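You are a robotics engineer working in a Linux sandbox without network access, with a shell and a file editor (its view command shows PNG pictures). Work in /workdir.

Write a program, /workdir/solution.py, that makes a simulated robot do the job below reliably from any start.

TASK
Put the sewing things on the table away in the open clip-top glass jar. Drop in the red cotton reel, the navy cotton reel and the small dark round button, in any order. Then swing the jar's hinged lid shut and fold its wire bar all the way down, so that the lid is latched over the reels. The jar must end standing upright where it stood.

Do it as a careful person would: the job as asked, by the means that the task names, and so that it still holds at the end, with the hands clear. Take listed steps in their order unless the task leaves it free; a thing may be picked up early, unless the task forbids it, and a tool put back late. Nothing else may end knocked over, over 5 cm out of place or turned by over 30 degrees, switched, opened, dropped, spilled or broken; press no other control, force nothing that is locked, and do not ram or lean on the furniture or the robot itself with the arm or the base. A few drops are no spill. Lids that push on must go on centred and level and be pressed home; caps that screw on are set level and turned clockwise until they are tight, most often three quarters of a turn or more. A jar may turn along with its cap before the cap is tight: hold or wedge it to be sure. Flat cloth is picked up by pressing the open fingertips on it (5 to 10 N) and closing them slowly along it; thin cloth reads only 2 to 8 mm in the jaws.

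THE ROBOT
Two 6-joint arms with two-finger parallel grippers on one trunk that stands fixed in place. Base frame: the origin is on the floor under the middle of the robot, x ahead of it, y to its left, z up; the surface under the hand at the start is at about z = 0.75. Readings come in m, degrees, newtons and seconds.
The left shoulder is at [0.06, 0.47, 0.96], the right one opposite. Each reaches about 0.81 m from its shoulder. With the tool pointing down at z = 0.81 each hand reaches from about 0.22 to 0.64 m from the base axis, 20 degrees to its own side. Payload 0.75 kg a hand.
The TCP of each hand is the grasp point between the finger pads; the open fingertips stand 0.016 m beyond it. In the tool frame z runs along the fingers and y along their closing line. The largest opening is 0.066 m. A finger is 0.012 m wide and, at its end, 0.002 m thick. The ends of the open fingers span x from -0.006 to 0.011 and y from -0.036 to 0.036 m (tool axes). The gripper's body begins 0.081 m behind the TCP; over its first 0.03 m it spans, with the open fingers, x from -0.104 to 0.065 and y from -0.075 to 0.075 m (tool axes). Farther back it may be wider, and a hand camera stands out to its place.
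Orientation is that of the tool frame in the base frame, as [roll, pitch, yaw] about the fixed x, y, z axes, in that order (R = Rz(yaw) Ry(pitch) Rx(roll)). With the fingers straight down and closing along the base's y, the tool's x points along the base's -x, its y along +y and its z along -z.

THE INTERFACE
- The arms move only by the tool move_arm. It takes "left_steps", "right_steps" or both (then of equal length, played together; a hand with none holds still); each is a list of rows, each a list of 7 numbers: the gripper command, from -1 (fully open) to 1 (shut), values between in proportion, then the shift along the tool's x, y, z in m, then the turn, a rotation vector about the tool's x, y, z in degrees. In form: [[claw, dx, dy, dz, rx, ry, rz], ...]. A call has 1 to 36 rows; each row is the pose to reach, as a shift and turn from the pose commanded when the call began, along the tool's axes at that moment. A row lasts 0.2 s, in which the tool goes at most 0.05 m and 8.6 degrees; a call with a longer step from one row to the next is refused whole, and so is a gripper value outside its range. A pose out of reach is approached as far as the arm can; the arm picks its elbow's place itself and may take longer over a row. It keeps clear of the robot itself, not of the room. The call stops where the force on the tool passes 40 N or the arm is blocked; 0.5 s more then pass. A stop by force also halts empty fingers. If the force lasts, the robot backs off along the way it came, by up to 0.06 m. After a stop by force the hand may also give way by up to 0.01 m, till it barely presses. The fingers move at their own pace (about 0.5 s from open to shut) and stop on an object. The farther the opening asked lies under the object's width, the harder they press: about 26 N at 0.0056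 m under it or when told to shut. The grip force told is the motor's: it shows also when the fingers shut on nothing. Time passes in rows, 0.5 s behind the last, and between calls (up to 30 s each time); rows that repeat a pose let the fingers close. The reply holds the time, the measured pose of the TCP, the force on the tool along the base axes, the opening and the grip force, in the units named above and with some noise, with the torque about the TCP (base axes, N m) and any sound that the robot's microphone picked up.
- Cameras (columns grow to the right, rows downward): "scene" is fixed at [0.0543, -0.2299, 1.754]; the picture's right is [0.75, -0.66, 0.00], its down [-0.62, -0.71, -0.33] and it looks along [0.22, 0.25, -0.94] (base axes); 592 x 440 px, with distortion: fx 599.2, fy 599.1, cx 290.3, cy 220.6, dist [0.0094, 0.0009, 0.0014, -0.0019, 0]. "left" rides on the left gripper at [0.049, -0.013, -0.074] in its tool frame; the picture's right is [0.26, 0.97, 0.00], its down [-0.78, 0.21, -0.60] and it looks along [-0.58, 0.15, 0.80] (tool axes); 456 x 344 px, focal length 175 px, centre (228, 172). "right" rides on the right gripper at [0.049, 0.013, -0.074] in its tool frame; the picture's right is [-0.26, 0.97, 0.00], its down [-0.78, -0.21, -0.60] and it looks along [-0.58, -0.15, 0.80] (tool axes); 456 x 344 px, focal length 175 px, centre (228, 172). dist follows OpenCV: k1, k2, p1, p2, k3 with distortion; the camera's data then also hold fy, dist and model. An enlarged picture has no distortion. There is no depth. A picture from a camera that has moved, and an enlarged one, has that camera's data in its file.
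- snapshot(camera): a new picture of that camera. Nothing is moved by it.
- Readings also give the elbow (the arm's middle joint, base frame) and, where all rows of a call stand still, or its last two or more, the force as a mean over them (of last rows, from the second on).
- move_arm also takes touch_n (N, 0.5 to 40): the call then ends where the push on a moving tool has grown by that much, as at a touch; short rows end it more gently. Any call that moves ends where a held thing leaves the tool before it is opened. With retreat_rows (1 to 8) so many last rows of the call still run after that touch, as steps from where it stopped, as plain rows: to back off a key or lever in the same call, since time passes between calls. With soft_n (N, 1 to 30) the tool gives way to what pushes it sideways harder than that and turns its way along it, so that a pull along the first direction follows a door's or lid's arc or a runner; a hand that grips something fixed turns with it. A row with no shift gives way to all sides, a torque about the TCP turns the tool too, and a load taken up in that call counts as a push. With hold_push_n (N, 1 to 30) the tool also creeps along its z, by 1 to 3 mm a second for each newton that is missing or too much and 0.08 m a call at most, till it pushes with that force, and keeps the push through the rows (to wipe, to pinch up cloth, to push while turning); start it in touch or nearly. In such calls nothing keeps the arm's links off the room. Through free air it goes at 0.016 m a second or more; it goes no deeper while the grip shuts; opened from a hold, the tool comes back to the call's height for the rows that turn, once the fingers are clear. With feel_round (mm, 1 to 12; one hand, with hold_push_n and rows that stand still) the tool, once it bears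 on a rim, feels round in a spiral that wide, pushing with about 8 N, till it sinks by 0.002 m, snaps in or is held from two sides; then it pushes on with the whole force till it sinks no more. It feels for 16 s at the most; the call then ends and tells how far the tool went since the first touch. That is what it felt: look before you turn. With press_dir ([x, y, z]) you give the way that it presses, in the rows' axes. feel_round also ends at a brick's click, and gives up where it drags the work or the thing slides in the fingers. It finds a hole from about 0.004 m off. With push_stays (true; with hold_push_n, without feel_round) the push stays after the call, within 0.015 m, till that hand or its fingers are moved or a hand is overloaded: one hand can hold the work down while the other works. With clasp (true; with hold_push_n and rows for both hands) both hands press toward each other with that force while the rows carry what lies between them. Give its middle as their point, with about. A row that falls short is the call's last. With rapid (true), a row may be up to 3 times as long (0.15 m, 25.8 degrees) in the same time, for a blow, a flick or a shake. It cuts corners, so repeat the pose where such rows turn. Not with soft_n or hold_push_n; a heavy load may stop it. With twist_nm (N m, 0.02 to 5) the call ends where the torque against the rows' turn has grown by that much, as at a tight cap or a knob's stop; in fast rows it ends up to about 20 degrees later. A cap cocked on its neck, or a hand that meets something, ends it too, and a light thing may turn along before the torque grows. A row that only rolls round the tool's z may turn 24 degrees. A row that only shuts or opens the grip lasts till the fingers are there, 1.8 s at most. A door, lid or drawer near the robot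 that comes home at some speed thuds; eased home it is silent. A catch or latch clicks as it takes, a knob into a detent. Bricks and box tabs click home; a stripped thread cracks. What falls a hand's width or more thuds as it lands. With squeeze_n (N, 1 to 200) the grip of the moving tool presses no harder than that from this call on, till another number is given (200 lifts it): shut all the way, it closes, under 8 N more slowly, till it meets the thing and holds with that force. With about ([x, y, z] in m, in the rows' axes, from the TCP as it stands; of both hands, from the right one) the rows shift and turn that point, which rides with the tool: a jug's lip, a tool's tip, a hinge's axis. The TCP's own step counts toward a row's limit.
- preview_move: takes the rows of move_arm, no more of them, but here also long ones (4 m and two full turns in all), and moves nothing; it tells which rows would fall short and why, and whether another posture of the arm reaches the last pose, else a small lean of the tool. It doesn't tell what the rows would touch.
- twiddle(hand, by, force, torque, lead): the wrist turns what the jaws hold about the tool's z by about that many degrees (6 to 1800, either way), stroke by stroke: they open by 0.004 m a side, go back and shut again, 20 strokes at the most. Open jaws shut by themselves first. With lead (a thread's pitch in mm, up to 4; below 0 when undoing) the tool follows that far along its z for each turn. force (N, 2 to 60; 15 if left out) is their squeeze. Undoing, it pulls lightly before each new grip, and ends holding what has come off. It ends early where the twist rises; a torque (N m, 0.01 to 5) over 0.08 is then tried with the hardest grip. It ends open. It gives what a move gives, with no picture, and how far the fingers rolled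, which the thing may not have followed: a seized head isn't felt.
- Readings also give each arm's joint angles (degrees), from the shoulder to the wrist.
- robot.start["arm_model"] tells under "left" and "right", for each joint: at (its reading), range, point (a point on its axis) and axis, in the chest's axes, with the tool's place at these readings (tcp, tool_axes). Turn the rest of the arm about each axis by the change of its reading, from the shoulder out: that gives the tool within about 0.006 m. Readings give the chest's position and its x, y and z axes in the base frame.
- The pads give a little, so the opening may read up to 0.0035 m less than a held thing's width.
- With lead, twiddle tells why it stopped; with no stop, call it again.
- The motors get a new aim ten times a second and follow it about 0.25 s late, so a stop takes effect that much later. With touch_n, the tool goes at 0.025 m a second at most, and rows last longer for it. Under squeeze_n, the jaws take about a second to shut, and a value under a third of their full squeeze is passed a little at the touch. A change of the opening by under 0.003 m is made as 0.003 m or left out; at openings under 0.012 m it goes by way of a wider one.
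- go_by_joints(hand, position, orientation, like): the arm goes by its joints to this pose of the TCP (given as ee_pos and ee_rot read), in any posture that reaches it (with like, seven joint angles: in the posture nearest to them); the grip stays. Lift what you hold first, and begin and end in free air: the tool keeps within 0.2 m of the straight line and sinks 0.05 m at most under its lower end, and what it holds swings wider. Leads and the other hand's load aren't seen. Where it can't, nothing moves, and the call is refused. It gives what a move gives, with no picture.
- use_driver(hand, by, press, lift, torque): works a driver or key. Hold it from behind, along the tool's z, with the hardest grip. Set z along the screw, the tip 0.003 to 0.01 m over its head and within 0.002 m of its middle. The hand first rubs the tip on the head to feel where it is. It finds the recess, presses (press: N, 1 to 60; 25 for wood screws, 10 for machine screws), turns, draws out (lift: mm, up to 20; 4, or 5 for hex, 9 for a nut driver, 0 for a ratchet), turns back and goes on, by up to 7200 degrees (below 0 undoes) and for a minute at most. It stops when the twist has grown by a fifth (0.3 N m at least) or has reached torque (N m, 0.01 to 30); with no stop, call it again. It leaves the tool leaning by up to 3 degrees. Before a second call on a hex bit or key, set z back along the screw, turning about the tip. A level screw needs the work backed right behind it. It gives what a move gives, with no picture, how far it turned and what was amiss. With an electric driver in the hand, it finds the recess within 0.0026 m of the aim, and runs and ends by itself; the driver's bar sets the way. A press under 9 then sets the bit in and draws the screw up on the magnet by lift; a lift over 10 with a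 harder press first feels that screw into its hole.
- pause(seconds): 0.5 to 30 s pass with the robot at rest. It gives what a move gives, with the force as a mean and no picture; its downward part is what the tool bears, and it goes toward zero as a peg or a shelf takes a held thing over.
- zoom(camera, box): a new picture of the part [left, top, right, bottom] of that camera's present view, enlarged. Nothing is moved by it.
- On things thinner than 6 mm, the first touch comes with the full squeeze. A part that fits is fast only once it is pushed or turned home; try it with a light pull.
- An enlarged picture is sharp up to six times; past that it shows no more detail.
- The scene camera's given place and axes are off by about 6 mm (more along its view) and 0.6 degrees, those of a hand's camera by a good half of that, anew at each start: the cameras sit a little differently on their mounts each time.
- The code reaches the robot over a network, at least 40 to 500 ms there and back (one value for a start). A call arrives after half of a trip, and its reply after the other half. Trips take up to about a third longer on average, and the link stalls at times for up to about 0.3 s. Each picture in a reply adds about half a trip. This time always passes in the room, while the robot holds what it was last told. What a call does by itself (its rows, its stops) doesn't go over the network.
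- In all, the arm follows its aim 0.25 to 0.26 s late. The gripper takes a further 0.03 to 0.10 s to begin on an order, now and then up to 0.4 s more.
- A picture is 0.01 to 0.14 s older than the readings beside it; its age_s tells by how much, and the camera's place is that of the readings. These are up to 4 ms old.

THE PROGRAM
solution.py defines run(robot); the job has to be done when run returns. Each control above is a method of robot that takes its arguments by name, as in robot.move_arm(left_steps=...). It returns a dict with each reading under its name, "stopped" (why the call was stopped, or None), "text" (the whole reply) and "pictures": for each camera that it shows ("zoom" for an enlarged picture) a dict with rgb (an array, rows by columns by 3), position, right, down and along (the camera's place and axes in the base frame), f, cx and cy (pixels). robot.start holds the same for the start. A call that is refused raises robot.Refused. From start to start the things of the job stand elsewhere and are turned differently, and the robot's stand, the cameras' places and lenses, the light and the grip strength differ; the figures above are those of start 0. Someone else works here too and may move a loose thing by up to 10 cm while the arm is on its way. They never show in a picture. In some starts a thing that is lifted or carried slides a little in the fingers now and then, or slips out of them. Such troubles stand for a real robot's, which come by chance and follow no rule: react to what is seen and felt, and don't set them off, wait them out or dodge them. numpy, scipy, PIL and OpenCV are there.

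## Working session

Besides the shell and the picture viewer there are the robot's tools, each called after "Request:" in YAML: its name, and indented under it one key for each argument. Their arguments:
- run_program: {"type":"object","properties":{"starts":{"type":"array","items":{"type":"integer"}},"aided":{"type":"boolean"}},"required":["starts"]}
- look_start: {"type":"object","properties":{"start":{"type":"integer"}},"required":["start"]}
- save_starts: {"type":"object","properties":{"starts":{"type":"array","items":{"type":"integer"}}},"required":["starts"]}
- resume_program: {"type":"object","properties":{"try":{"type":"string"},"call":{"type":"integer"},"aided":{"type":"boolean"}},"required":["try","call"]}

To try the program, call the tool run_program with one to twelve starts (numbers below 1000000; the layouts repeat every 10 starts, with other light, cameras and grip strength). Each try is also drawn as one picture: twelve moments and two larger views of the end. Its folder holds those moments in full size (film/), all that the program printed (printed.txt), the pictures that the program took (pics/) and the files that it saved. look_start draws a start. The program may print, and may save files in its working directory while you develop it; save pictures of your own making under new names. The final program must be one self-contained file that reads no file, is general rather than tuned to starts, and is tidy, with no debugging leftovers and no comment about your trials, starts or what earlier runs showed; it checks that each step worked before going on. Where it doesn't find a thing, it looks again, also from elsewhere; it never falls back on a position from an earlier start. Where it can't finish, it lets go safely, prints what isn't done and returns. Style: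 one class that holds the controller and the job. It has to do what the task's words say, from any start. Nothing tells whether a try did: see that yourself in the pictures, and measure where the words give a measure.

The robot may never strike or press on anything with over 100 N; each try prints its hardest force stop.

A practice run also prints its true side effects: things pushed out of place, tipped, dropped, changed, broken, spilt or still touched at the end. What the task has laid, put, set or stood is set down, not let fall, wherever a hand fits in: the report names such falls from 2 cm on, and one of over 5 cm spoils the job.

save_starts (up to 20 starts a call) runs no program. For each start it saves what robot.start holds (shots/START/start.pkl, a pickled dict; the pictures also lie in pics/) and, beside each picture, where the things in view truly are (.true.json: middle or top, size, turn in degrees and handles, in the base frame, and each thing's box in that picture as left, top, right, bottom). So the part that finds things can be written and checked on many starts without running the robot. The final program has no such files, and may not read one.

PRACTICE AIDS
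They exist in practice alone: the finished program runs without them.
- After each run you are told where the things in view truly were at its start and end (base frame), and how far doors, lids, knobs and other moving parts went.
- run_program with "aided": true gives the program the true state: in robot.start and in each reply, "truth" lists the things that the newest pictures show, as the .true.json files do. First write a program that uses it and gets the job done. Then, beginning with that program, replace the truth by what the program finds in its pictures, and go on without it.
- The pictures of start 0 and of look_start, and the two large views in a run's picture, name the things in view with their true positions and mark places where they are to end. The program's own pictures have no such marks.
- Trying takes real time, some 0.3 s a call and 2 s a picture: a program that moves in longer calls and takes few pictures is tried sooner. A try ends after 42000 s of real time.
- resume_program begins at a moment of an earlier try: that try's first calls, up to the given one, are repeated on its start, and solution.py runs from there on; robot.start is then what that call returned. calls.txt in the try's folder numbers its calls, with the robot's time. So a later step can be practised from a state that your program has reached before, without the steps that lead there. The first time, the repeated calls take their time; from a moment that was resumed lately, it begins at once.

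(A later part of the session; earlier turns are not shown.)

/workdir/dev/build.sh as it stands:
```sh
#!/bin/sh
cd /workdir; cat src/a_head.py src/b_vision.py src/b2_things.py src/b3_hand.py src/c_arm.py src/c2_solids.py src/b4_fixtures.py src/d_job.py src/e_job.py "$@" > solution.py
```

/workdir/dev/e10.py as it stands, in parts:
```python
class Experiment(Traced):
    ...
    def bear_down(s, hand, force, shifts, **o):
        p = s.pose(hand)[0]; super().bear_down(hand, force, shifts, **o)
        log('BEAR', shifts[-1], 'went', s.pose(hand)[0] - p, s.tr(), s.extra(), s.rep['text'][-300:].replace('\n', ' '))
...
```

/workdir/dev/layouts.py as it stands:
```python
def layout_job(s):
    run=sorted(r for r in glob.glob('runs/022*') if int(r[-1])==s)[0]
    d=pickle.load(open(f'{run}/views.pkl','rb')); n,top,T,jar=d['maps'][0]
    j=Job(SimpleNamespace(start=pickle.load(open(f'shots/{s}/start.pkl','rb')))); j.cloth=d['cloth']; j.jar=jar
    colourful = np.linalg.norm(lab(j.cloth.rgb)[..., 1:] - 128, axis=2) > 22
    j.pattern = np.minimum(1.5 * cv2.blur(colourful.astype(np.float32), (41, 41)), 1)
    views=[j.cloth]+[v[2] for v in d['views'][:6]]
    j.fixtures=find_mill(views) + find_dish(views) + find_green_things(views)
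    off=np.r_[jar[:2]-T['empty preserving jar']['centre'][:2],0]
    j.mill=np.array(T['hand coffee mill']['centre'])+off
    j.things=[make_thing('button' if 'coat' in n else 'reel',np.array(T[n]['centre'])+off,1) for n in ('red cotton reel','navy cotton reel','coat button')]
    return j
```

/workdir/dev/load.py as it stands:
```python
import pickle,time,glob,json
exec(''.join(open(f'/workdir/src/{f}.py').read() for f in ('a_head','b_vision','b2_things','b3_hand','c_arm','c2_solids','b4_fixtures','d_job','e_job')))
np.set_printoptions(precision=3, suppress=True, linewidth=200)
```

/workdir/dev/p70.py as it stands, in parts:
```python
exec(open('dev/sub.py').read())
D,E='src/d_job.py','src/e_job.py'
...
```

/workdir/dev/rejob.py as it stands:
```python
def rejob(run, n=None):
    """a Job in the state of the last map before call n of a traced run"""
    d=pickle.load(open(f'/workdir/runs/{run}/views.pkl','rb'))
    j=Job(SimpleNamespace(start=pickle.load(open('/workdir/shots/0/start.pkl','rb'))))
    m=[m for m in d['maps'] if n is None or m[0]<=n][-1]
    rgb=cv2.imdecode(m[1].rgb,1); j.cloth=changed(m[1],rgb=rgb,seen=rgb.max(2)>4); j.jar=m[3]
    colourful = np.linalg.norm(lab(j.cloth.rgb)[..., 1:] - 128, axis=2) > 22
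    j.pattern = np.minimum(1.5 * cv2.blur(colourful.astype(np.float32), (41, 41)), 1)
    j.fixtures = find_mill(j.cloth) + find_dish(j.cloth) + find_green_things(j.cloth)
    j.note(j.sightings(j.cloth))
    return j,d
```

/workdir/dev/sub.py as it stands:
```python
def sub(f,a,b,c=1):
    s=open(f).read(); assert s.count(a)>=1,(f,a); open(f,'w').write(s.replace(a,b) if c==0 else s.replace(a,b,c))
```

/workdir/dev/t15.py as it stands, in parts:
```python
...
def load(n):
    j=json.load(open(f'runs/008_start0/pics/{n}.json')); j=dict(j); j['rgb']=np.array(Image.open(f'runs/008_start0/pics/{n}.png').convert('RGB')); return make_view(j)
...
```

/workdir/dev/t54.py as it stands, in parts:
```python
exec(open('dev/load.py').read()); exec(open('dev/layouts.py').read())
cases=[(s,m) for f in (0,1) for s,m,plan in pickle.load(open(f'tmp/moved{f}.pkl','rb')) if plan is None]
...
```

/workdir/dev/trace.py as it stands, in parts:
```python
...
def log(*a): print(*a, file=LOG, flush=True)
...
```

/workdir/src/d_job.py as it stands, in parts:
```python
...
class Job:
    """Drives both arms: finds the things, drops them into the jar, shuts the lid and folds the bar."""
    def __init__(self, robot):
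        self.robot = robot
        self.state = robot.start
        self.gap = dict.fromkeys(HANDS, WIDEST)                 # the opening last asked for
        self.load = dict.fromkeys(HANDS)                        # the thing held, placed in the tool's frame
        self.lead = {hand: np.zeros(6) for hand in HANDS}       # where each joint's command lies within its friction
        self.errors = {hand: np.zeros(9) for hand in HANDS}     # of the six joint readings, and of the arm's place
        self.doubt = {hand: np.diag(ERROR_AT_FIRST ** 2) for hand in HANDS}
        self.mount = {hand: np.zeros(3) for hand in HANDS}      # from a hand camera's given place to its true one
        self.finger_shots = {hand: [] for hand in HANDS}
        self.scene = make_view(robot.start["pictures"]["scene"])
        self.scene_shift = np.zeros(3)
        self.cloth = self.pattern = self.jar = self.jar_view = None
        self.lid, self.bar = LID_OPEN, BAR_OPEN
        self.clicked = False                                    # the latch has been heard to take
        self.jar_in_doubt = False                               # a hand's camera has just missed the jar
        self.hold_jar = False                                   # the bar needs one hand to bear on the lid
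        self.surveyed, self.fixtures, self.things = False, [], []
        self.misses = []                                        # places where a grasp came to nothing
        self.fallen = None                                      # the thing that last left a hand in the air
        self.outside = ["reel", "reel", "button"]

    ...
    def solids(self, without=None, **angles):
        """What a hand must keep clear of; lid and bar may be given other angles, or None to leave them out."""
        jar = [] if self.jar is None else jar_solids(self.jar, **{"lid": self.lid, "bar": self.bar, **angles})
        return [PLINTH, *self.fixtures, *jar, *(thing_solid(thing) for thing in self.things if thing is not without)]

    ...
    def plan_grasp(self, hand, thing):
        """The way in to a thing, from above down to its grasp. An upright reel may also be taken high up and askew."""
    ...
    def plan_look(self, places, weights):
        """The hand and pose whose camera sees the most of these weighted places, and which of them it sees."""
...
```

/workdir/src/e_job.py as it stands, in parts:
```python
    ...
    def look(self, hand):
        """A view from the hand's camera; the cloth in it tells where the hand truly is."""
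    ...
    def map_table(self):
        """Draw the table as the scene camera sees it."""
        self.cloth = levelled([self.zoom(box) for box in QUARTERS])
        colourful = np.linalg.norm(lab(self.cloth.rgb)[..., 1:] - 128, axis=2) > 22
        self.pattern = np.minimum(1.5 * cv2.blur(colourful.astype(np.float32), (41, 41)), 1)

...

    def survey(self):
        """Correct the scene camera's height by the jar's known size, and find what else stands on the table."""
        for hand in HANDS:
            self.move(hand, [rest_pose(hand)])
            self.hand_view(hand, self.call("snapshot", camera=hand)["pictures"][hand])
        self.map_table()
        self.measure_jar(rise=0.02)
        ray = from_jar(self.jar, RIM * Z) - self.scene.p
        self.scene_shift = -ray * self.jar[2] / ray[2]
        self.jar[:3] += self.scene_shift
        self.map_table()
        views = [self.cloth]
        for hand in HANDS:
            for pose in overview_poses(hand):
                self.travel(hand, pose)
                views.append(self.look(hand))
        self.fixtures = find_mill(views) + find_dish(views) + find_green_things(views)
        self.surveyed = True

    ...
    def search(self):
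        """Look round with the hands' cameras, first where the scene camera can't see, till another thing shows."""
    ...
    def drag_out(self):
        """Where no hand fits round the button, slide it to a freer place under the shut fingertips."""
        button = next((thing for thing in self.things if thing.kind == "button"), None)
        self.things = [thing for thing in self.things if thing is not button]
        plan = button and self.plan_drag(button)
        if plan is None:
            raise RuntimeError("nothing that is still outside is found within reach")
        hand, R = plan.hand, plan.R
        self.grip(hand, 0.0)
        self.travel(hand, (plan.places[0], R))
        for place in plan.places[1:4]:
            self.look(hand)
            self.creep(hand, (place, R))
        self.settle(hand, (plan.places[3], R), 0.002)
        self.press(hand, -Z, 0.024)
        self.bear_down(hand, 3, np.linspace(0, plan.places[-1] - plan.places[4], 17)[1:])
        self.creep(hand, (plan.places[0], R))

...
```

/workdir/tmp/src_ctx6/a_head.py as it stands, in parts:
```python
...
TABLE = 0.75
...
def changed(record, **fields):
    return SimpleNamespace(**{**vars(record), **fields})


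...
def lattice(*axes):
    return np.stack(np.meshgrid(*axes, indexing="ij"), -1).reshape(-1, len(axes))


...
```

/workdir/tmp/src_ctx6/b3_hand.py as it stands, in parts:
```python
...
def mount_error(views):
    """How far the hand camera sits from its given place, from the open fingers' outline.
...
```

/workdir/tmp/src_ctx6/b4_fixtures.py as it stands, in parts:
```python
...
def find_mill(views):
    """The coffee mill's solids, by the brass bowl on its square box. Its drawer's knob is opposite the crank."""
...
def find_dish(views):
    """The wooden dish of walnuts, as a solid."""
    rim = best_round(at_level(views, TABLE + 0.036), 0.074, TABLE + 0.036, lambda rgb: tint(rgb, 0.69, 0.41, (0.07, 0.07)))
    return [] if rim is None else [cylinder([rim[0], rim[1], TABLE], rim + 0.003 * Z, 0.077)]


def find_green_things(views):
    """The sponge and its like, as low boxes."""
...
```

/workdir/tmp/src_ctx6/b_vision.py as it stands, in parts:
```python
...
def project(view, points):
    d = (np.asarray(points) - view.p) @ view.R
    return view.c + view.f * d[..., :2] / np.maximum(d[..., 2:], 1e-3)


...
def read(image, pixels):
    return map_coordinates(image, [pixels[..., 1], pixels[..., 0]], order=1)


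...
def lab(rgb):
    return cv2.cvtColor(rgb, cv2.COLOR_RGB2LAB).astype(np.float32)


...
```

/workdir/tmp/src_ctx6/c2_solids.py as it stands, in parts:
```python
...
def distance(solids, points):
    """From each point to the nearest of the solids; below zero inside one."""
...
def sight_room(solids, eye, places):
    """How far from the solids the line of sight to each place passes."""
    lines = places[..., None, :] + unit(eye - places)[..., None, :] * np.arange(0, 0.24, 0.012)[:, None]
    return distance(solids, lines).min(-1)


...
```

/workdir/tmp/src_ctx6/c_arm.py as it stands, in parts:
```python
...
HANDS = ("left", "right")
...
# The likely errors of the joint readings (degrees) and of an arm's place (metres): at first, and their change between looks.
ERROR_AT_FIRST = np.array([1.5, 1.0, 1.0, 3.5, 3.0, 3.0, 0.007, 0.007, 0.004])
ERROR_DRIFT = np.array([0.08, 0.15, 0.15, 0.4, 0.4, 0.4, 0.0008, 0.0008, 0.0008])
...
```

```bash
cd /workdir && grep -v "^#.* mv\|mount\|fit_jar" runs/024_start74/log.txt | cut -c1-330 | sed -n 14,110p; grep -h "red\[" runs/0*4/log.txt | grep "^#1 " | cut -c1-260
```

```text
TRAVEL right [ 0.5  -0.2   1.13] [lean 28 to 30 yaw 30]
#28 LOOK right  change [-0.4 -1.   0.5] 0.2 errors [ -0.4  -0.9   0.2   2.8  -0.2   1.3 -20.7  -9.   -3.6] matches [144, 194, 151] 
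===== review #28
TRAVEL right [ 0.3  -0.45  1.1 ] [lean 0 to 0 yaw 45]
   JAR (array([  0.3522,  -0.0148,   0.    , 323.9708]), 115.0, np.float64(110.0))
SEEN [('reel', array([ 0.3847, -0.2292]), 0.83), ('reel', array([0.1906, 0.1474]), 0.74), ('button', array([0.2176, 0.0628]), 0.57)] 9 ['reel', 'reel', 'button'] 
TIGHT [0.2176 0.0628 0.7525] [0.3063 0.0381 0.7525] left [lean 48 to -126 yaw 110]
#35 grip left 0.0 -> 0.0 24.2  
TRAVEL left [0.2237 0.0746 0.8117] [lean 48 to -126 yaw 110]
#39 LOOK left  change [-0.7 -2.8  0.5] 0.8 errors [  0.2  -0.4   0.3  -0.9   0.7   2.6 -18.1  -3.7   1.8] matches [46, 143, 184] 
#42 LOOK left  change [-0.  -0.1 -0.2] 0.2 errors [  0.2  -0.4   0.4  -0.9   0.6   2.6 -18.5  -4.    2. ] matches [33, 102, 126] 
   pressed: tip z 0.7614
BEAR [ 0.0887 -0.0247  0.    ] went [ 0.0805 -0.0251 -0.0045] coa[0.245,0.067,0.752]/0  59 right_gripper_force: 0.1 right_joint angles: [5.7, -18.7, 0.0, 100.5, -2.0, 97.3, -40.6] right_elbow: [0.0199, -0.474, 1.263] left joints allow a turn about the tool's z of: [270.0, -70.0] chest position: [-0.0001, -0.0, 0.96] chest axes: 
===== review #55
TRAVEL left [0.3  0.45 1.1 ] [lean 0 to 0 yaw -45]
   JAR (array([  0.3522,  -0.0149,   0.    , 324.0324]), 115.0, np.float64(110.0))
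SEEN [('reel', array([ 0.3847, -0.2292]), 0.83), ('reel', array([0.1906, 0.1474]), 0.74), ('button', array([0.2215, 0.0628]), 0.55)] 9 ['reel', 'reel', 'button'] 
===== reach_for #63 right reel cost 4.1
TRAVEL right [ 0.3861 -0.2268  0.856 ] [lean 0 to 0 yaw 60]
#66 LOOK right  change [-4.4 -1.9  0.4] 0.4 errors [ -0.4  -1.    1.3   2.9  -1.6   1.3 -23.7  -9.9   0.7] matches [429, 314, 309] 
   spot reel (array([ 0.3844, -0.229 ,  0.767 ]), array([-0.4,  0.3,  0. ]), 0.77)
#67 grip right 0.048 -> 0.0481 0.1  
#72 LOOK right  change [-0.3 -0.2 -0.4] 0.1 errors [ -0.4  -1.    1.3   2.9  -1.6   1.4 -24.1 -10.1   0.8] matches [251, 414, 390] 
   spot reel (array([ 0.3846, -0.2293,  0.767 ]), array([ 0.3, -0.3,  0. ]), 0.72)
#76 LOOK right  change [-0.1 -0.2 -0.4] 0.0 errors [ -0.4  -0.9   1.3   2.9  -1.7   1.4 -24.2 -10.3   0.8] matches [90, 271, 338] 
   spot reel (array([ 0.3842, -0.2295,  0.767 ]), array([-0.4, -0.2,  0. ]), 0.48)
===== pick #77 right reel cost 4.1
#78 grip right 0.0 -> 0.0227 32.5 nav[0.41,-0.225,0.767]/0 
===== deliver #82 right
TRAVEL right [ 0.3493 -0.017   0.9773] [lean 10 to 57 yaw 105]
#85 LOOK right  change [ 1.4 -0.4 -1.1] 0.2 errors [ -0.6  -1.    1.5   2.8  -1.8   1.2 -24.1  -9.5   0.2] matches [122, 149, 117] 
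   shows_jar True
#89 LOOK right  change [ 0.3 -0.2  0. ] 0.1 errors [ -0.6  -1.    1.5   2.8  -1.9   1.2 -24.   -9.8   0.1] matches [171, 163, 104] nav[0.378,-0.007,0.916]/10
#92 grip right 0.0347 -> 0.0346 0.0 nav[0.382,-0.005,0.772]/0 HEARD:thud
===== review #95
TRAVEL right [ 0.3  -0.45  1.1 ] [lean 0 to 0 yaw 45]
   JAR (array([  0.3522,  -0.0148,   0.    , 323.9777]), 115.0, np.float64(110.0))
SEEN [('reel', array([0.1906, 0.1474]), 0.74), ('button', array([0.2215, 0.0628]), 0.55)] 9 ['reel', 'reel', 'button'] 
   floor_changed True
===== reach_for #102 left button cost 12.4
#103 grip left 0.044 -> 0.0446 0.0  
TRAVEL left [0.2635 0.1048 0.825 ] [lean 40 to -135 yaw 45]
#107 LOOK left  change [-1.5  1.   0.1] 0.1 errors [  0.2  -0.5   0.5  -0.9   0.7   2.6 -19.4  -3.9   1.9] matches [136, 345, 333] 
   spot button (array([0.2224, 0.0634, 0.7525]), array([0.9, 0.6, 0. ]), 0.34)
#111 LOOK left  change [-0.3 -0.2  0.2] 0.1 errors [  0.2  -0.5   0.5  -0.9   0.6   2.6 -19.8  -3.9   2. ] matches [103, 286, 352] 
   spot button (array([0.2233, 0.0638, 0.7525]), array([0.8, 0.4, 0. ]), 0.29)
#114 LOOK left  change [-0.   0.1  0.1] 0.1 errors [  0.2  -0.6   0.5  -0.8   0.6   2.6 -20.   -3.8   2.2] matches [49, 173, 222] 
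   spot button (array([0.223 , 0.063 , 0.7525]), array([-0.3, -0.8,  0. ]), 0.23)
===== pick #116 left button cost 12.4
   pressed: tip z 0.7571
#119 grip left 0.0 -> 0.0224 33.0 coa[0.247,0.065,0.753]/2 
===== deliver #123 left
TRAVEL left [ 0.3576 -0.0012  0.9828] [lean 20 to -99 yaw 106]
#128 LOOK left  change [ 3.  -2.5 -0.9] 0.4 errors [  0.7  -0.3   0.9  -1.3   0.4   3.2 -19.5  -8.4   5.6] matches [158, 306, 231] 
   shows_jar True
#132 LOOK left  change [ 0.2 -0.4 -0. ] 0.1 errors [  0.7  -0.3   0.9  -1.3   0.4   3.3 -19.2  -9.1   5.6] matches [140, 265, 198] coa[0.376,-0.01,0.915]/24
#135 grip left 0.0344 -> 0.0346 0.0 nav[0.382,-0.006,0.772]/0 coa[0.362,0.01,0.761]/162 HEARD:thud
===== review #138
TRAVEL left [0.3  0.45 1.1 ] [lean 0 to 0 yaw -45]
   JAR (array([  0.3522,  -0.0149,   0.    , 324.0499]), 115.0, np.float64(110.0))
SEEN [('reel', array([0.1906, 0.1474]), 0.74)] 9 ['reel', 'button'] 
   floor_changed True
===== drag_out #147
!!!!! drag_out nothing that is still outside is found within reach
===== review #147
   JAR (array([  0.3522,  -0.0148,   0.    , 323.9619]), 115.0, np.float64(110.0))
SEEN [('reel', array([0.1906, 0.1474]), 0.74)] 9 ['reel'] 
===== drag_out #152
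!!!!! drag_out nothing that is still outside is found within reach
===== review #152
   JAR (array([  0.3522,  -0.0148,   0.    , 323.9785]), 115.0, np.float64(110.0))
SEEN [('reel', array([0.1906, 0.1474]), 0.74)] 9 ['reel'] 
===== drag_out #157
!!!!! drag_out nothing that is still outside is found within reach
===== review #157
   JAR (array([  0.3522,  -0.0149,   0.    , 324.0488]), 115.0, np.float64(110.0))
SEEN [('reel', array([0.1906, 0.1474]), 0.74)] 9 ['reel'] 
===== drag_out #162
!!!!! drag_out nothing that is still outside is found within reach
===== review #162
   JAR (array([  0.3522,  -0.0148,   0.    , 323.9969]), 115.0, np.float64(110.0))
SEEN [('reel', array([0.1906, 0.1474]), 0.74)] 9 ['reel'] 
===== drag_out #167
!!!!! drag_out nothing that is still outside is found within reach
===== stand_down #167
END 167 calls lid 115.0 bar 110.0 jar [0.374,-0.011,0.82] -36.0 tilt 0 red[0.213,0.151,0.767]/0 nav[0.382,-0.006,0.772]/0 coa[0.363,0.014,0.757]/180 spo[0.43,0.3,0.766]/ han[0.6,0.1,0.833]/0
#1 t3 mv l1 [0.3  0.45 1.1 ] err [-2.  -0.1  3.1] 0.7 F 8 gap 0.066 lid 115.0 bar 110.0 jar [0.374,-0.011,0.82] -36.0 tilt 0 red[0.213,0.151,0.767]/0 nav[0.409,-0.224,0.767]/0 coa[0.242,0.067,0.752]/0 spo[0.43,0.3,0.766]/ han[0.6,0.1,0.833]/0 
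#1 t3 mv l1 [0.3  0.45 1.1 ] err [-2.7 -0.1  2.6] 0.4 F 14 gap 0.066 lid 115.0 bar 110.0 jar [0.374,-0.011,0.82] -36.0 tilt 0 red[0.213,0.151,0.767]/0 nav[0.409,-0.224,0.767]/0 coa[0.242,0.067,0.752]/0 spo[0.43,0.3,0.766]/ han[0.6,0.1,0.833]/0 
#1 t3 mv l1 [0.3  0.45 1.1 ] err [-2.3  1.2  3.1] 0.9 F 14 gap 0.066 lid 115.0 bar 110.0 jar [0.374,-0.011,0.82] -36.0 tilt 0 red[0.213,0.151,0.767]/0 nav[0.409,-0.224,0.767]/0 coa[0.242,0.067,0.752]/0 spo[0.43,0.3,0.766]/ han[0.6,0.1,0.833]/0 
#1 t3 mv l1 [0.3  0.45 1.1 ] err [-2.7 -0.2  2.9] 0.4 F 14 gap 0.066 lid 115.0 bar 110.0 jar [0.374,-0.011,0.82] -36.0 tilt 0 red[0.213,0.151,0.767]/0 nav[0.409,-0.224,0.767]/0 coa[0.242,0.067,0.752]/0 spo[0.43,0.3,0.766]/ han[0.6,0.1,0.833]/0 
#1 t3 mv l1 [0.3  0.45 1.1 ] err [-0.5  0.8  3.3] 0.7 F 14 gap 0.066 lid 115.0 bar 110.0 jar [0.374,-0.011,0.82] -36.0 tilt 0 red[0.213,0.151,0.767]/0 nav[0.409,-0.224,0.767]/0 coa[0.242,0.067,0.752]/0 spo[0.43,0.3,0.766]/ han[0.6,0.1,0.833]/0 
#1 t3 mv l1 [0.3  0.45 1.1 ] err [-0.9 -1.2  2.7] 1.0 F 7 gap 0.0659 lid 115.0 bar 110.0 jar [0.374,-0.011,0.82] -36.0 tilt 0 red[0.213,0.151,0.767]/0 nav[0.409,-0.224,0.767]/0 coa[0.242,0.067,0.752]/0 spo[0.43,0.3,0.766]/ han[0.6,0.1,0.833]/0 
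```

```bash
cd /workdir && cat > dev/t55.py <<'EOF'
import re,glob,numpy as np
np.set_printoptions(precision=1,suppress=True,linewidth=200); A=[]
for d in sorted(glob.glob('runs/02[0-9]*/log.txt')):
    L=open(d).read(); S=L.split('===== reach_for')[0].split('TIGHT')[0].split('===== search')[0]
    f=lambda s:np.array([float(x) for x in re.split('[ ,]+',s.strip())])
    true=f(re.search(r'jar \[(.*?)\]',L)[1]); jar=f(re.findall(r'JAR \(array\(\[(.*?)\]',S)[-1])
    e={h:f(re.findall(rf'LOOK {h} .*errors \[(.*?)\]',S)[-1]) for h in ('left','right')}
    off=(jar-np.r_[true,0])[:2]*1e3; m=(e['left']+e['right'])[6:8]/2; A.append(off-m)
    yaw=(jar[3]-float(re.search(r'jar \[.*?\] (\S+)',L)[1])+180)%360-180
    print(d[5:-8],'off',off,'arms',e['left'][6:],e['right'][6:],'resid',off-m,'yaw',round(yaw,1),e['left'][0],e['right'][0])
print(np.mean(A,0),np.std(A,0))
EOF
python dev/t55.py; grep -v "^#.* mv\|mount\|fit_jar" runs/024_start73/log.txt | grep -A22 "TIGHT" | cut -c1-250;  grep -v "^#.* mv\|mount\|fit_jar" runs/024_start76/log.txt | grep  "TIGHT\|BEAR\|=====\|SEEN\|!!!\|pressed" | cut -c1-200
```

```text
020_start34 off [-2.5 -9.1] arms [ 4.4 -3.   1.8] [-6.5 -7.8 -1.4] resid [-1.5 -3.7] yaw -0.5 -0.4 -1.2
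020_start50 off [ 1.4 -2.9] arms [ 5.6 -1.1  1.1] [-5.  -1.1 -1.6] resid [ 1.1 -1.8] yaw -0.7 0.2 -0.1
020_start51 off [2.9 7.5] arms [-0.8  2.1  0.5] [-3.4 -4.  -1.7] resid [5.  8.5] yaw 0.7 0.4 0.6
021_start52 off [3.2 8.6] arms [-4.4  1.4 -0.3] [5.8 4.2 1.2] resid [2.5 5.8] yaw 0.7 -0.5 0.2
021_start53 off [5.5 4.9] arms [7.4 3.7 1.2] [-2.1  7.2 -0.9] resid [ 2.9 -0.6] yaw -0.3 1.3 1.2
021_start55 off [-13.5  -0.8] arms [-12.9  -0.8  -1.9] [-7.2 -6.9 -1. ] resid [-3.4  3.1] yaw -0.3 -1.7 -0.7
021_start56 off [-4.4 13.9] arms [-5.3  5.3 -0.9] [ 1.6 10.7  0.4] resid [-2.6  5.9] yaw 1.0 -0.2 1.2
022_start57 off [-8.3 12.2] arms [-10.7   5.3  -1.2] [-6.  -1.7 -0.8] resid [ 0.1 10.4] yaw -0.2 -0.1 -0.8
022_start58 off [-19.9   6.2] arms [-19.5   6.7  -4.8] [-14.2  -0.6  -3.3] resid [-3.1  3.2] yaw 0.1 -1.3 1.0
022_start59 off [-2.1 -3.5] arms [-6.9  1.2 -0.9] [ 5.5 -9.8 -0.7] resid [-1.4  0.8] yaw 0.7 0.6 -1.9
022_start60 off [ -6.5 -11.2] arms [-9.5 -2.4 -1.9] [-0.1 -6.3  0.9] resid [-1.7 -6.9] yaw 0.7 -0.0 0.2
022_start61 off [ 4.9 -9.4] arms [ 3.7 -7.4  0.8] [-6.1 -7.9 -1.1] resid [ 6.1 -1.7] yaw -0.3 -0.6 -0.9
022_start62 off [8.9 2.4] arms [-0.6 -2.   0.2] [10.7  0.4  2.5] resid [3.9 3.2] yaw 0.6 -0.3 -0.3
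022_start63 off [-8.9  9.5] arms [-2.8  9.2 -0.8] [-7.5  6.7 -0.6] resid [-3.7  1.6] yaw -0.2 1.2 1.9
022_start64 off [-4.4 -6.4] arms [-0.6 -1.7  0.2] [-9.6 -6.6 -2. ] resid [ 0.7 -2.2] yaw -0.3 -0.4 -1.0
022_start65 off [-9.4  0.9] arms [-10.5  -2.1  -1.7] [-2.1 -3.4  0.2] resid [-3.1  3.7] yaw -0.2 -1.5 -0.6
022_start66 off [-2.3  1.1] arms [-4.  -2.5 -0.2] [ 2.7  2.3 -0.2] resid [-1.7  1.2] yaw 0.8 -0.8 0.4
023_start67 off [-3.4 -7.2] arms [-3.6 -3.  -0.1] [-10.2  -9.7  -2.6] resid [ 3.5 -0.8] yaw -0.2 -1.1 -1.9
023_start68 off [ 5.3 -0.1] arms [-2.9 -0.8 -0.5] [9.1 1.5 1.7] resid [ 2.2 -0.4] yaw 0.8 -0.7 -0.4
023_start69 off [-10.5  -3.4] arms [-8.9  1.6 -2.5] [-5.  -9.  -2.2] resid [-3.5  0.3] yaw -0.2 -0.0 -1.9
023_start70 off [10.7 -9. ] arms [13.3 -4.9  3.3] [ 1.1 -2.1  0.4] resid [ 3.5 -5.5] yaw -1.0 0.4 -0.8
023_start71 off [-0.7 13.2] arms [1.6 4.8 1.3] [-5.6  2.3 -0.6] resid [1.3 9.6] yaw 0.1 0.5 0.5
024_start73 off [-3.3 -2.3] arms [-1.8 -0.9 -0.1] [-6.3  0.  -1.9] resid [ 0.8 -1.8] yaw 0.1 0.8 1.4
024_start74 off [-21.8  -3.8] arms [-12.4   1.2  -1.4] [-20.7  -9.   -3.6] resid [-5.2  0.1] yaw -0.0 -0.4 -0.4
024_start76 off [2.2 6.2] arms [ 1.  -1.3 -0.2] [3.  5.2 0.2] resid [0.2 4.3] yaw 0.8 -0.3 0.3
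[0.1 1.4] [3.  4.3]
TIGHT [ 0.2704 -0.0313  0.7525] [ 0.3332 -0.0148  0.7525] right [lean 48 to 91 yaw 11]
#35 grip right 0.0 -> 0.0 18.8  
TRAVEL right [ 0.2733 -0.0426  0.8137] [lean 48 to 91 yaw 11]
#39 LOOK right  change [ 3.2 -5.6  0.2] 0.3 errors [ 1.6 -1.1  1.3 -3.3 -1.6  1.4 -0.  -2.1 -4.9] matches [58, 148, 169] 
#42 LOOK right  change [ 0.1 -0.1  0.3] 0.4 errors [ 1.5 -1.2  1.2 -3.5 -1.6  1.2  0.3 -2.3 -5. ] matches [13, 40, 42] 
   pressed: tip z 0.7579
BEAR [0.0628 0.0164 0.    ] went [ 0.0629  0.0128 -0.0039] coa[0.312,-0.021,0.752]/0  p: 0.0 right_gripper_force: 19.0 right_joint angles: [45.3, 40.8, 0.0, 104.6, 98.5, 32.6, -55.7] right_elbow: [0.23, -0.2991, 1.1481] right joints allow a turn abou
===== review #56
TRAVEL right [ 0.3  -0.45  1.1 ] [lean 0 to 0 yaw 45]
   JAR (array([  0.4067,  -0.0103,   0.    , 346.0223]), 115.0, np.float64(110.0))
SEEN [('reel', array([0.4829, 0.1442]), 0.73), ('reel', array([ 0.5836, -0.2033]), 0.68)] 9 ['reel', 'reel', 'button'] 
===== reach_for #64 right reel cost 5.2
#65 grip right 0.066 -> 0.0658 0.0  
TRAVEL right [ 0.5684 -0.2033  0.8547] [lean 8 to -0 yaw 180]
#68 LOOK right  change [ 1.3 -0.2  1.2] 1.1 errors [ 1.6 -1.7  1.9 -3.8 -0.9  2.   4.9  0.4 -5.2] matches [494, 404, 345] 
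   spot reel (array([ 0.584 , -0.2043,  0.767 ]), array([ 0.4, -1. ,  0. ]), 0.73)
#69 grip right 0.048 -> 0.0478 0.0  
#72 LOOK right  change [-0.   0.4 -0.7] 0.1 errors [ 1.6 -1.6  1.9 -3.9 -1.   1.9  4.9  0.7 -5.4] matches [354, 396, 383] 
   spot reel (array([ 0.5835, -0.204 ,  0.767 ]), array([-0.5,  0.4,  0. ]), 0.69)
#75 LOOK right  change [-1.5 -1.4 -0.3] 0.4 errors [ 1.6 -1.6  1.9 -3.9 -0.7  1.9  4.4  0.1 -5. ] matches [182, 511, 405] 
   spot reel (array([ 0.5845, -0.204 ,  0.767 ]), array([ 1.1, -0. ,  0. ]), 0.59)
===== pick #78 right reel cost 5.2
#79 grip right 0.0 -> 0.0227 26.3 nav[0.587,-0.203,0.767]/0 
===== survey #0
===== review #28
SEEN [('button', array([0.3104, 0.0587]), 0.78), ('reel', array([ 0.3165, -0.0746]), 0.77), ('reel', array([0.3107, 0.3034]), 0.72)] 8 ['reel', 'reel', 'button'] 
TIGHT [0.3104 0.0587 0.7525] [0.2218 0.122  0.7525] right [lean 48 to 130 yaw -130]
   pressed: tip z 0.7558
BEAR [-0.0886  0.0633  0.    ] went [-0.0853  0.0598 -0.0014] coa[0.221,0.111,0.752]/0  gap: 0.0 right_gripper_force: 17.4 right_joint angles: [60.5, 56.5, 0.0, 69.7, 61.3, 50.8, 146.5] right_elbow: [
===== review #59
SEEN [('reel', array([ 0.3165, -0.0746]), 0.77), ('reel', array([0.3107, 0.3034]), 0.72)] 8 ['reel', 'reel', 'button'] 
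===== reach_for #67 left reel cost 4.5
!!!!! reach_for the reel isn't where it was seen
===== review #75
SEEN [('reel', array([0.2535, 0.3373]), 0.82), ('reel', array([ 0.3165, -0.0746]), 0.77)] 8 ['reel', 'reel', 'button'] 
===== reach_for #82 left reel cost 3.9
===== pick #95 left reel cost 3.9
===== deliver #99 left
===== review #112
SEEN [('reel', array([ 0.3165, -0.0746]), 0.77)] 8 ['reel', 'reel', 'button'] 
===== reach_for #118 left reel cost 4.9
===== pick #131 left reel cost 4.9
===== deliver #136 left
===== review #150
SEEN [] 8 ['reel', 'button'] 
===== search #156
SEEN [('button', array([0.2178, 0.1204]), 0.57)] 8 ['button'] 
===== drag_out #159
   pressed: tip z 0.7573
BEAR [ 0.04   -0.0693  0.    ] went [ 0.0372 -0.0546 -0.0009] coa[0.248,0.059,0.752]/1  ripper_force: 15.9 right_joint angles: [54.1, 51.6, 0.0, 82.1, 67.5, 51.7, 117.1] right_elbow: [0.2191, -0.2499,
===== review #182
SEEN [('button', array([0.2536, 0.0528]), 0.6)] 8 ['button'] 
===== reach_for #190 left button cost 9.2
===== pick #204 left button cost 9.2
   pressed: tip z 0.753
===== deliver #212 left
===== review #226
SEEN [] 8 ['button'] 
===== shut_lid #232
   pressed: tip z 0.9063
===== review #259
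SEEN [] 8 [] 
===== fold_bar #269
===== review #290
SEEN [] 8 [] 
```

```bash
cd /workdir && cat > dev/t56.py <<'EOF'
exec(open('dev/load.py').read())
import re
rows=[]
for run in sorted(glob.glob('runs/022*'))+['runs/024_start74']:
    d=pickle.load(open(f'{run}/views.pkl','rb')); c=d['cloth']; rows.append(cv2.putText(c.rgb[:150].copy(),run[-2:],(5,140),0,.8,(255,255,255),2))
cv2.imwrite('tmp/pl.png',np.vstack(rows)[...,::-1])
EOF
python dev/t56.py
```

```text
(no output)
```

View /workdir/tmp/pl.png

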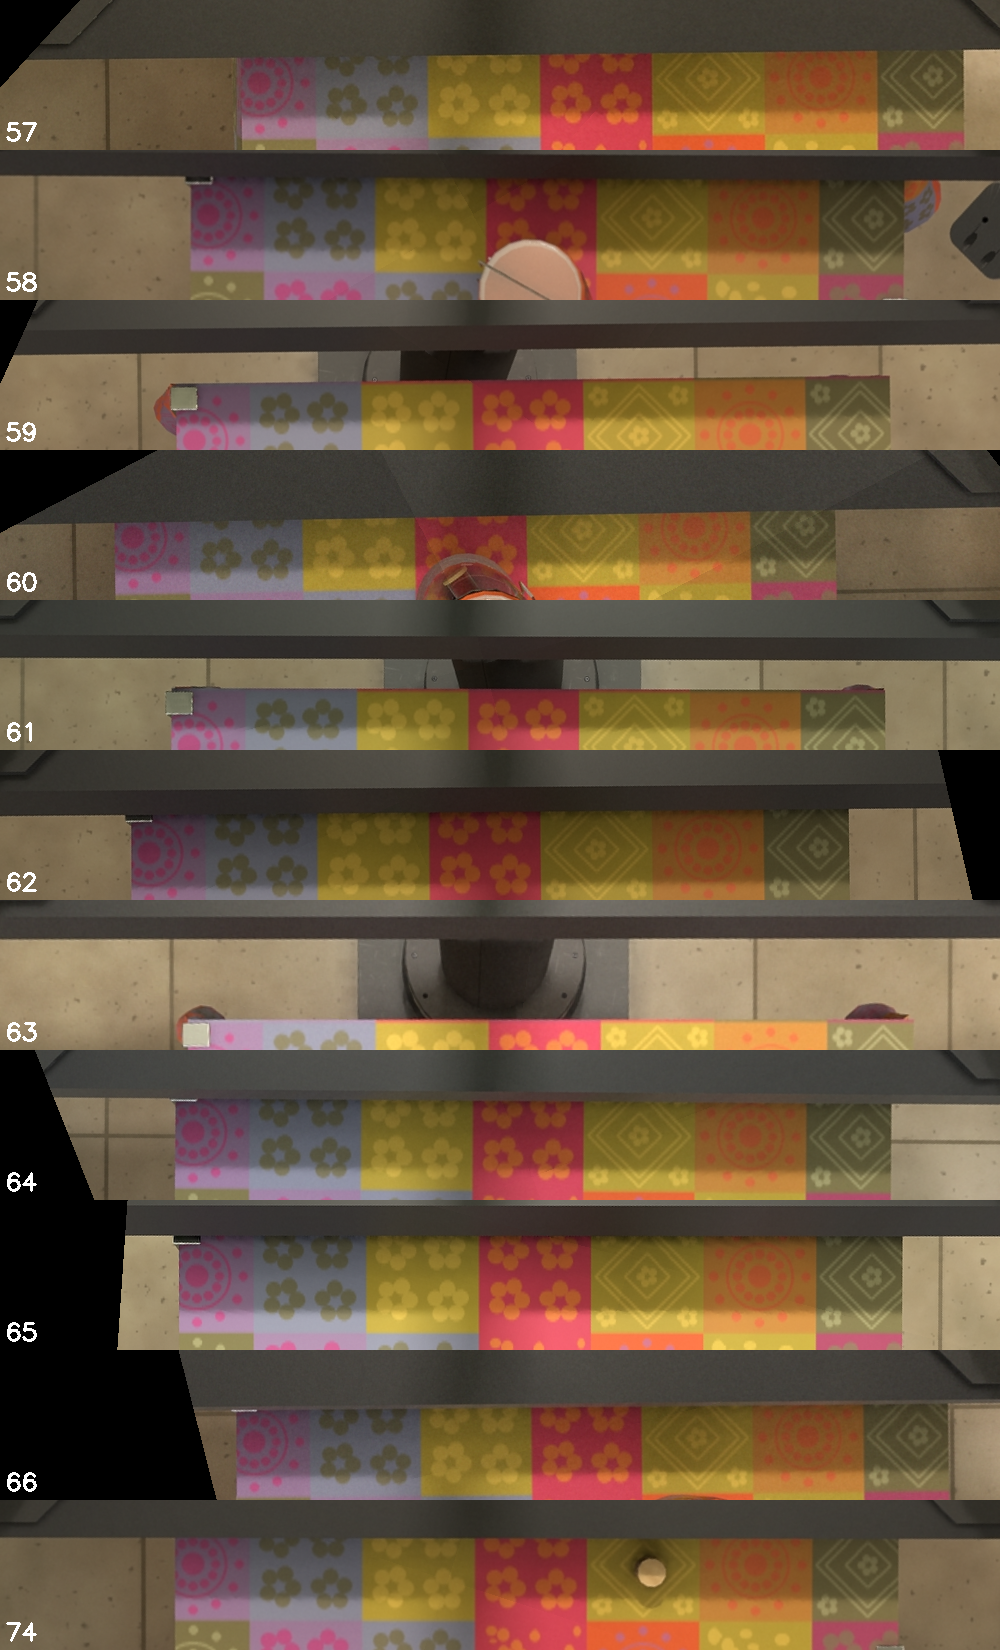

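```bash
cd /workdir && cat > dev/t57.py <<'EOF'
exec(open('dev/load.py').read()); exec(open('dev/layouts.py').read())
import re
j=layout_job(4); print(j.things[0].place, j.things[2].place)
for k,x0 in ((0,.213),(2,.242)):
  for dx in (0,.004,.008,.012,.016,.020,.024):
    t=changed(j.things[k],place=j.things[k].place*[0,1,1]+[x0-dx,0,0]); keep=j.things; j.things=[]
    print(t.kind,dx,[p and (round(p.cost,1),p.R[:,2].round(2).tolist()) for p in (j.plan_grasp(h,t) for h in HANDS)]); j.things=keep
f=lambda s:np.array([float(x) for x in re.split('[ ,]+',s.strip())])
for run in sorted(glob.glob('runs/02[0-4]*')):
    d=pickle.load(open(f'{run}/views.pkl','rb')); c=d['cloth']; n,top,T,jar=d['maps'][0]
    off=jar[:2]-T['empty preserving jar']['centre'][:2]; yaw=(jar[3]-(T['empty preserving jar']['yaw']-90)+180)%360-180
    v=lab(c.rgb); grey=((np.linalg.norm(v[...,1:]-128,axis=2)<10)&(v[...,0]<110)).astype(np.float32)
    g=lattice(np.arange(.13,.23,.0005),np.arange(-2,2.1,.1)); ys=np.r_[np.linspace(-.45,-.15,40),np.linspace(.15,.45,40)]
    pts=np.stack([g[:,:1]-np.radians(g[:,1:])*ys,ys+0*g[:,:1],0*ys+0*g[:,:1]+TABLE],-1)
    sc=(read(grey,project(c,pts-.002*X))-read(grey,project(c,pts+.002*X))).mean(1); 
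    b=g[sc>sc.max()-.02].mean(0); x=b[0]-(off[0]+np.radians(b[1])*jar[1])
    cx=c.p[0]-off[0]; H=c.p[2]-TABLE
    print(run[5:],f'cam x {cx:.3f} H {H:.2f} edge at table {x:.4f} yaw {b[1]:.1f} ({yaw:.1f}) score {sc.max():.2f} x if z=.835: {x+(cx-x)*.085/H:.4f}')
EOF
python dev/t57.py
```

```text
[0.209 0.145 0.767] [0.238 0.061 0.752]
reel 0 [(np.float64(0.8), [-0.14, 0.0, -0.99]), (np.float64(19.1), [-0.06, 0.47, -0.88])]
reel 0.004 [(np.float64(1.4), [-0.27, 0.04, -0.96]), None]
reel 0.008 [(np.float64(1.1), [-0.28, 0.0, -0.96]), None]
reel 0.012 [(np.float64(1.6), [-0.28, 0.0, -0.96]), None]
reel 0.016 [(np.float64(3.0), [-0.41, 0.0, -0.91]), None]
reel 0.02 [(np.float64(6.3), [-0.41, 0.0, -0.91]), None]
reel 0.024 [None, None]
button 0 [(np.float64(5.5), [-0.39, -0.51, -0.77]), None]
button 0.004 [(np.float64(5.6), [-0.39, -0.51, -0.77]), None]
button 0.008 [(np.float64(6.0), [-0.39, -0.51, -0.77]), None]
button 0.012 [(np.float64(6.4), [0.14, -0.0, -0.99]), (np.float64(6.3), [0.14, -0.0, -0.99])]
button 0.016 [(np.float64(7.8), [-0.39, -0.51, -0.77]), None]
button 0.02 [(np.float64(9.0), [-0.53, -0.53, -0.67]), None]
button 0.024 [(np.float64(9.1), [-0.53, -0.53, -0.67]), None]
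020_start34 cam x 0.502 H 0.97 edge at table 0.1689 yaw -0.6 (-0.5) score 0.72 x if z=.835: 0.1980
020_start50 cam x 0.011 H 0.99 edge at table 0.1925 yaw -0.3 (-0.7) score 0.85 x if z=.835: 0.1769
020_start51 cam x 0.380 H 0.99 edge at table 0.1725 yaw 0.7 (0.7) score 0.97 x if z=.835: 0.1903
021_start52 cam x 0.418 H 1.30 edge at table 0.1722 yaw 0.7 (0.7) score 0.55 x if z=.835: 0.1883
021_start53 cam x 0.273 H 1.23 edge at table 0.1763 yaw -0.1 (-0.3) score 0.70 x if z=.835: 0.1830
021_start55 cam x 0.452 H 1.03 edge at table 0.1674 yaw -0.0 (-0.3) score 0.64 x if z=.835: 0.1910
021_start56 cam x 0.164 H 1.10 edge at table 0.1795 yaw 0.6 (1.0) score 0.91 x if z=.835: 0.1784
022_start57 cam x 0.125 H 1.10 edge at table 0.1800 yaw 0.7 (-0.2) score 0.95 x if z=.835: 0.1757
022_start58 cam x 0.640 H 1.27 edge at table 0.1677 yaw -0.3 (0.1) score 0.72 x if z=.835: 0.1992
022_start59 cam x 0.516 H 0.97 edge at table 0.1705 yaw 0.7 (0.7) score 0.94 x if z=.835: 0.2007
022_start60 cam x 0.001 H 1.00 edge at table 0.1929 yaw 1.1 (0.7) score 0.85 x if z=.835: 0.1766
022_start61 cam x 0.482 H 0.96 edge at table 0.1732 yaw -0.2 (-0.3) score 1.00 x if z=.835: 0.2005
022_start62 cam x 0.498 H 0.95 edge at table 0.1725 yaw 0.4 (0.6) score 0.70 x if z=.835: 0.2015
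022_start63 cam x 0.520 H 1.06 edge at table 0.1664 yaw 0.1 (-0.2) score 1.00 x if z=.835: 0.1947
022_start64 cam x 0.313 H 1.03 edge at table 0.1741 yaw -0.4 (-0.3) score 0.76 x if z=.835: 0.1856
022_start65 cam x 0.583 H 0.95 edge at table 0.1651 yaw 0.0 (-0.2) score 0.64 x if z=.835: 0.2024
022_start66 cam x 0.242 H 1.14 edge at table 0.1761 yaw 0.7 (0.8) score 0.57 x if z=.835: 0.1810
023_start67 cam x 0.594 H 1.00 edge at table 0.1677 yaw -0.4 (-0.2) score 0.78 x if z=.835: 0.2041
023_start68 cam x 0.487 H 0.95 edge at table 0.1711 yaw 0.3 (0.8) score 0.75 x if z=.835: 0.1993
023_start69 cam x 0.506 H 0.96 edge at table 0.1698 yaw -0.1 (-0.2) score 0.95 x if z=.835: 0.1996
023_start70 cam x 0.330 H 1.02 edge at table 0.1741 yaw -0.4 (-1.0) score 0.50 x if z=.835: 0.1871
023_start71 cam x 0.435 H 0.96 edge at table 0.1684 yaw 0.3 (0.1) score 0.65 x if z=.835: 0.1920
024_start73 cam x 0.363 H 1.06 edge at table 0.1749 yaw 0.5 (0.1) score 0.94 x if z=.835: 0.1899
024_start74 cam x 0.115 H 1.40 edge at table 0.1793 yaw -0.0 (-0.0) score 0.85 x if z=.835: 0.1754
024_start76 cam x 0.393 H 1.10 edge at table 0.1737 yaw 0.1 (0.8) score 0.78 x if z=.835: 0.1907
```

```bash
cd /workdir && cat > dev/t58.py <<'EOF'
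exec(open('dev/load.py').read())
import sys
ERROR_AT_FIRST[6:8]=float(sys.argv[1]); A=[]; O=[]
for run in sorted(glob.glob('runs/02[0-4]*')):
    d=pickle.load(open(f'{run}/views.pkl','rb')); n,top,T,jar=d['maps'][0]
    if 'looks' not in d or 'cloths' not in d: continue
    off=jar[:2]-T['empty preserving jar']['centre'][:2]
    j=Job(SimpleNamespace(start=pickle.load(open('shots/0/start.pkl','rb'))))
    for h in HANDS: j.finger_shots[h]=d['shots'][h]; j.mount[h]=mount_error(d['shots'][h])[0]
    for n,hand,pic,state,ci,*_ in d['looks'][:6]:
        c=d['cloths'][ci]; rgb=cv2.imdecode(c.rgb,1); j.cloth=changed(c,rgb=rgb,seen=np.unpackbits(c.seen)[:rgb.shape[0]*rgb.shape[1]].reshape(rgb.shape[:2])>0)
        j.state=state; j.call=lambda *a,**k:{'pictures':{hand:pic}}; j.look(hand)
    m=(j.errors['left']+j.errors['right'])[6:8]/2; A.append(off-m); O.append(off)
    print(run[5:],(off*1e3).round(1),((off-m)*1e3).round(1),flush=True)
A=np.array(A)*1e3; O=np.array(O)*1e3; print(A.mean(0),A.std(0),abs(A).max(0),[np.polyfit(O[:,k],A[:,k],1)[0] for k in (0,1)])
EOF
(OMP_NUM_THREADS=1 python dev/t58.py 0.012 > tmp/a.txt 2>&1 &  OMP_NUM_THREADS=1 python dev/t58.py 0.02 > tmp/b.txt 2>&1; wait); paste tmp/a.txt tmp/b.txt
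```

```text
021_start52 [3.2 8.6] [2.3 5.6]	021_start52 [3.2 8.6] [2.4 5.6]
021_start53 [5.5 4.9] [ 2.3 -2.9]	021_start53 [5.5 4.9] [ 2.2 -4.3]
021_start55 [-13.5  -0.8] [-0.5  5.7]	021_start55 [-13.5  -0.8] [1.2 7.4]
021_start56 [-4.4 13.9] [-2.1  3.8]	021_start56 [-4.4 13.9] [-1.7  2.8]
022_start57 [-8.3 12.2] [ 1.3 10.1]	022_start57 [-8.3 12.2] [ 2. 10.]
022_start58 [-19.9   6.2] [0.1 2.8]	022_start58 [-19.9   6.2] [1.7 2.6]
022_start59 [-2.1 -3.5] [-2.2  3.5]	022_start59 [-2.1 -3.5] [-2.8  5.1]
022_start60 [ -6.5 -11.2] [-0.8 -4.4]	022_start60 [ -6.5 -11.2] [-0.4 -3. ]
022_start61 [ 4.9 -9.4] [6.  0.5]	022_start61 [ 4.9 -9.4] [6.1 1.6]
022_start62 [8.9 2.4] [2.6 4.5]	022_start62 [8.9 2.4] [2.  5.2]
022_start63 [-8.9  9.5] [-2.7 -1.7]	022_start63 [-8.9  9.5] [-2.2 -3.6]
022_start64 [-4.4 -6.4] [ 1.1 -1.2]	022_start64 [-4.4 -6.4] [ 1.4 -0.8]
022_start65 [-9.4  0.9] [-1.  6.]	022_start65 [-9.4  0.9] [0.4 7.7]
022_start66 [-2.3  1.1] [-1.6  1.7]	022_start66 [-2.3  1.1] [-1.4  2. ]
023_start67 [-3.4 -7.2] [4.6 1.3]	023_start67 [-3.4 -7.2] [5.3 2.4]
023_start68 [ 5.3 -0.1] [1.5 0.7]	023_start68 [ 5.3 -0.1] [1.2 1.3]
023_start69 [-10.5  -3.4] [-2.7  2. ]	023_start69 [-10.5  -3.4] [-2.4  3.1]
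023_start70 [10.7 -9. ] [ 1.4 -5. ]	023_start70 [10.7 -9. ] [ 0.5 -4.8]
023_start71 [-0.7 13.2] [1.5 7.7]	023_start71 [-0.7 13.2] [1.6 6.6]
024_start73 [-3.3 -2.3] [ 1.5 -2.2]	024_start73 [-3.3 -2.3] [ 2.  -2.4]
024_start74 [-21.8  -3.8] [-2.6  0.7]	024_start74 [-21.8  -3.8] [-1.2  0.9]
024_start76 [2.2 6.2] [-0.4  3.7]	024_start76 [2.2 6.2] [-0.3  3.4]
[0.441 1.943] [2.325 3.801] [ 6.028 10.089] [np.float64(0.15695764203797405), np.float64(0.3150799637556645)]	[0.793 2.221] [2.23  4.003] [6.101 9.952] [np.float64(0.08483159593475846), np.float64(0.2216373505120852)]
```

```bash
cd /workdir && cat > dev/p71.py <<'EOF'
exec(open('dev/sub.py').read())
A,V,T,H,C,S,F,D,E=(f'src/{n}.py' for n in ('a_head','b_vision','b2_things','b3_hand','c_arm','c2_solids','b4_fixtures','d_job','e_job'))
sub(C,"3.0, 3.0, 0.007, 0.007, 0.004])","3.0, 3.0, 0.012, 0.012, 0.004])")
sub(E,'''        """Correct the scene camera's height by the jar's known size, and find what else stands on the table."""''',
'''        """Correct the scene camera's place, and find what else stands on the table.

        The jar's known size tells the camera's height. What both arms seem to be off along the table is the camera's error.
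        """''')
sub(E,'''        self.scene_shift = -ray * self.jar[2] / ray[2]
        self.jar[:3] += self.scene_shift
        self.map_table()
''','''        self.shift_scene(-ray * self.jar[2] / ray[2])
        self.map_table()
''')
sub(E,'''        self.fixtures = find_mill(views) + find_dish(views) + find_green_things(views)
''','''        shift = -np.mean([self.errors[hand][6:] for hand in HANDS], 0) * [1, 1, 0]
        self.shift_scene(shift)
        self.errors = {hand: self.errors[hand] + np.r_[np.zeros(6), shift] for hand in HANDS}
        views = [changed(view, p=view.p + shift) for view in views]
        self.fixtures = find_mill(views) + find_dish(views) + find_green_things(views)
''')
sub(E,'''    def survey(self):''','''    def shift_scene(self, shift):
        """Correct the scene camera's place, and the jar's with it."""
        self.scene_shift += shift
        self.jar[:3] += shift

    def survey(self):''')
sub(E,'''        self.bear_down(hand, 3, np.linspace(0, plan.places[-1] - plan.places[4], 17)[1:])''',
'''        self.bear_down(hand, 4, np.outer(np.r_[np.zeros(10), np.linspace(0, 1, 17)], plan.places[-1] - plan.places[4]))''')
EOF
python dev/p71.py; cat > dev/t59.py <<'EOF'
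exec(open('dev/load.py').read()); exec(open('dev/layouts.py').read())
for s in (0,3,7):
    j=layout_job(s); j.things=[]
    places = lattice(np.arange(0.20, 0.72, 0.02), np.arange(-0.44, 0.45, 0.02), [TABLE + 0.01])
    places = places[distance(j.solids(), places) > 0.008]
    weights = np.where(sight_room(j.solids(), j.cloth.p, places) < 0.015, 20.0, 1.0)
    weights *= np.exp(-np.linalg.norm(places[:, :2] - j.jar[:2], axis=1) / 0.15)
    seen=np.zeros(len(places),bool); out=[]; t=time.time()
    near=(places[:,0]<.62)&(abs(places[:,1])<.38)
    for k in range(24):
        hand,pose,sees=j.plan_look(places,weights); weights[sees]*=.1; seen|=sees; out.append(round(float(seen[near].mean()),2))
    print(s,out,round(time.time()-t))
EOF
python dev/t59.py; dev/build.sh; awk 'length>130{print FILENAME": "FNR": "length}' src/*.py
```

```text
0 [0.13, 0.26, 0.37, 0.47, 0.5, 0.58, 0.68, 0.71, 0.89, 0.89, 0.91, 0.91, 0.94, 0.95, 0.95, 0.95, 0.98, 0.98, 0.98, 0.98, 0.99, 0.99, 0.99, 0.99] 24
3 [0.11, 0.26, 0.37, 0.43, 0.5, 0.55, 0.68, 0.69, 0.77, 0.79, 0.87, 0.87, 0.94, 0.94, 0.94, 0.97, 0.97, 0.99, 0.99, 0.99, 0.99, 0.99, 0.99, 0.99] 25
7 [0.08, 0.18, 0.3, 0.33, 0.35, 0.36, 0.52, 0.52, 0.74, 0.74, 0.74, 0.74, 0.76, 0.77, 0.9, 0.94, 0.94, 0.94, 0.94, 0.95, 0.99, 0.99, 0.99, 0.99] 23
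src/b4_fixtures.py: 11: 133
src/c2_solids.py: 12: 137
src/c2_solids.py: 42: 134
src/d_job.py: 49: 137
src/d_job.py: 78: 141
src/d_job.py: 271: 134
src/d_job.py: 276: 136
src/d_job.py: 290: 132
src/d_job.py: 364: 134
src/e_job.py: 37: 137
src/e_job.py: 74: 139
```

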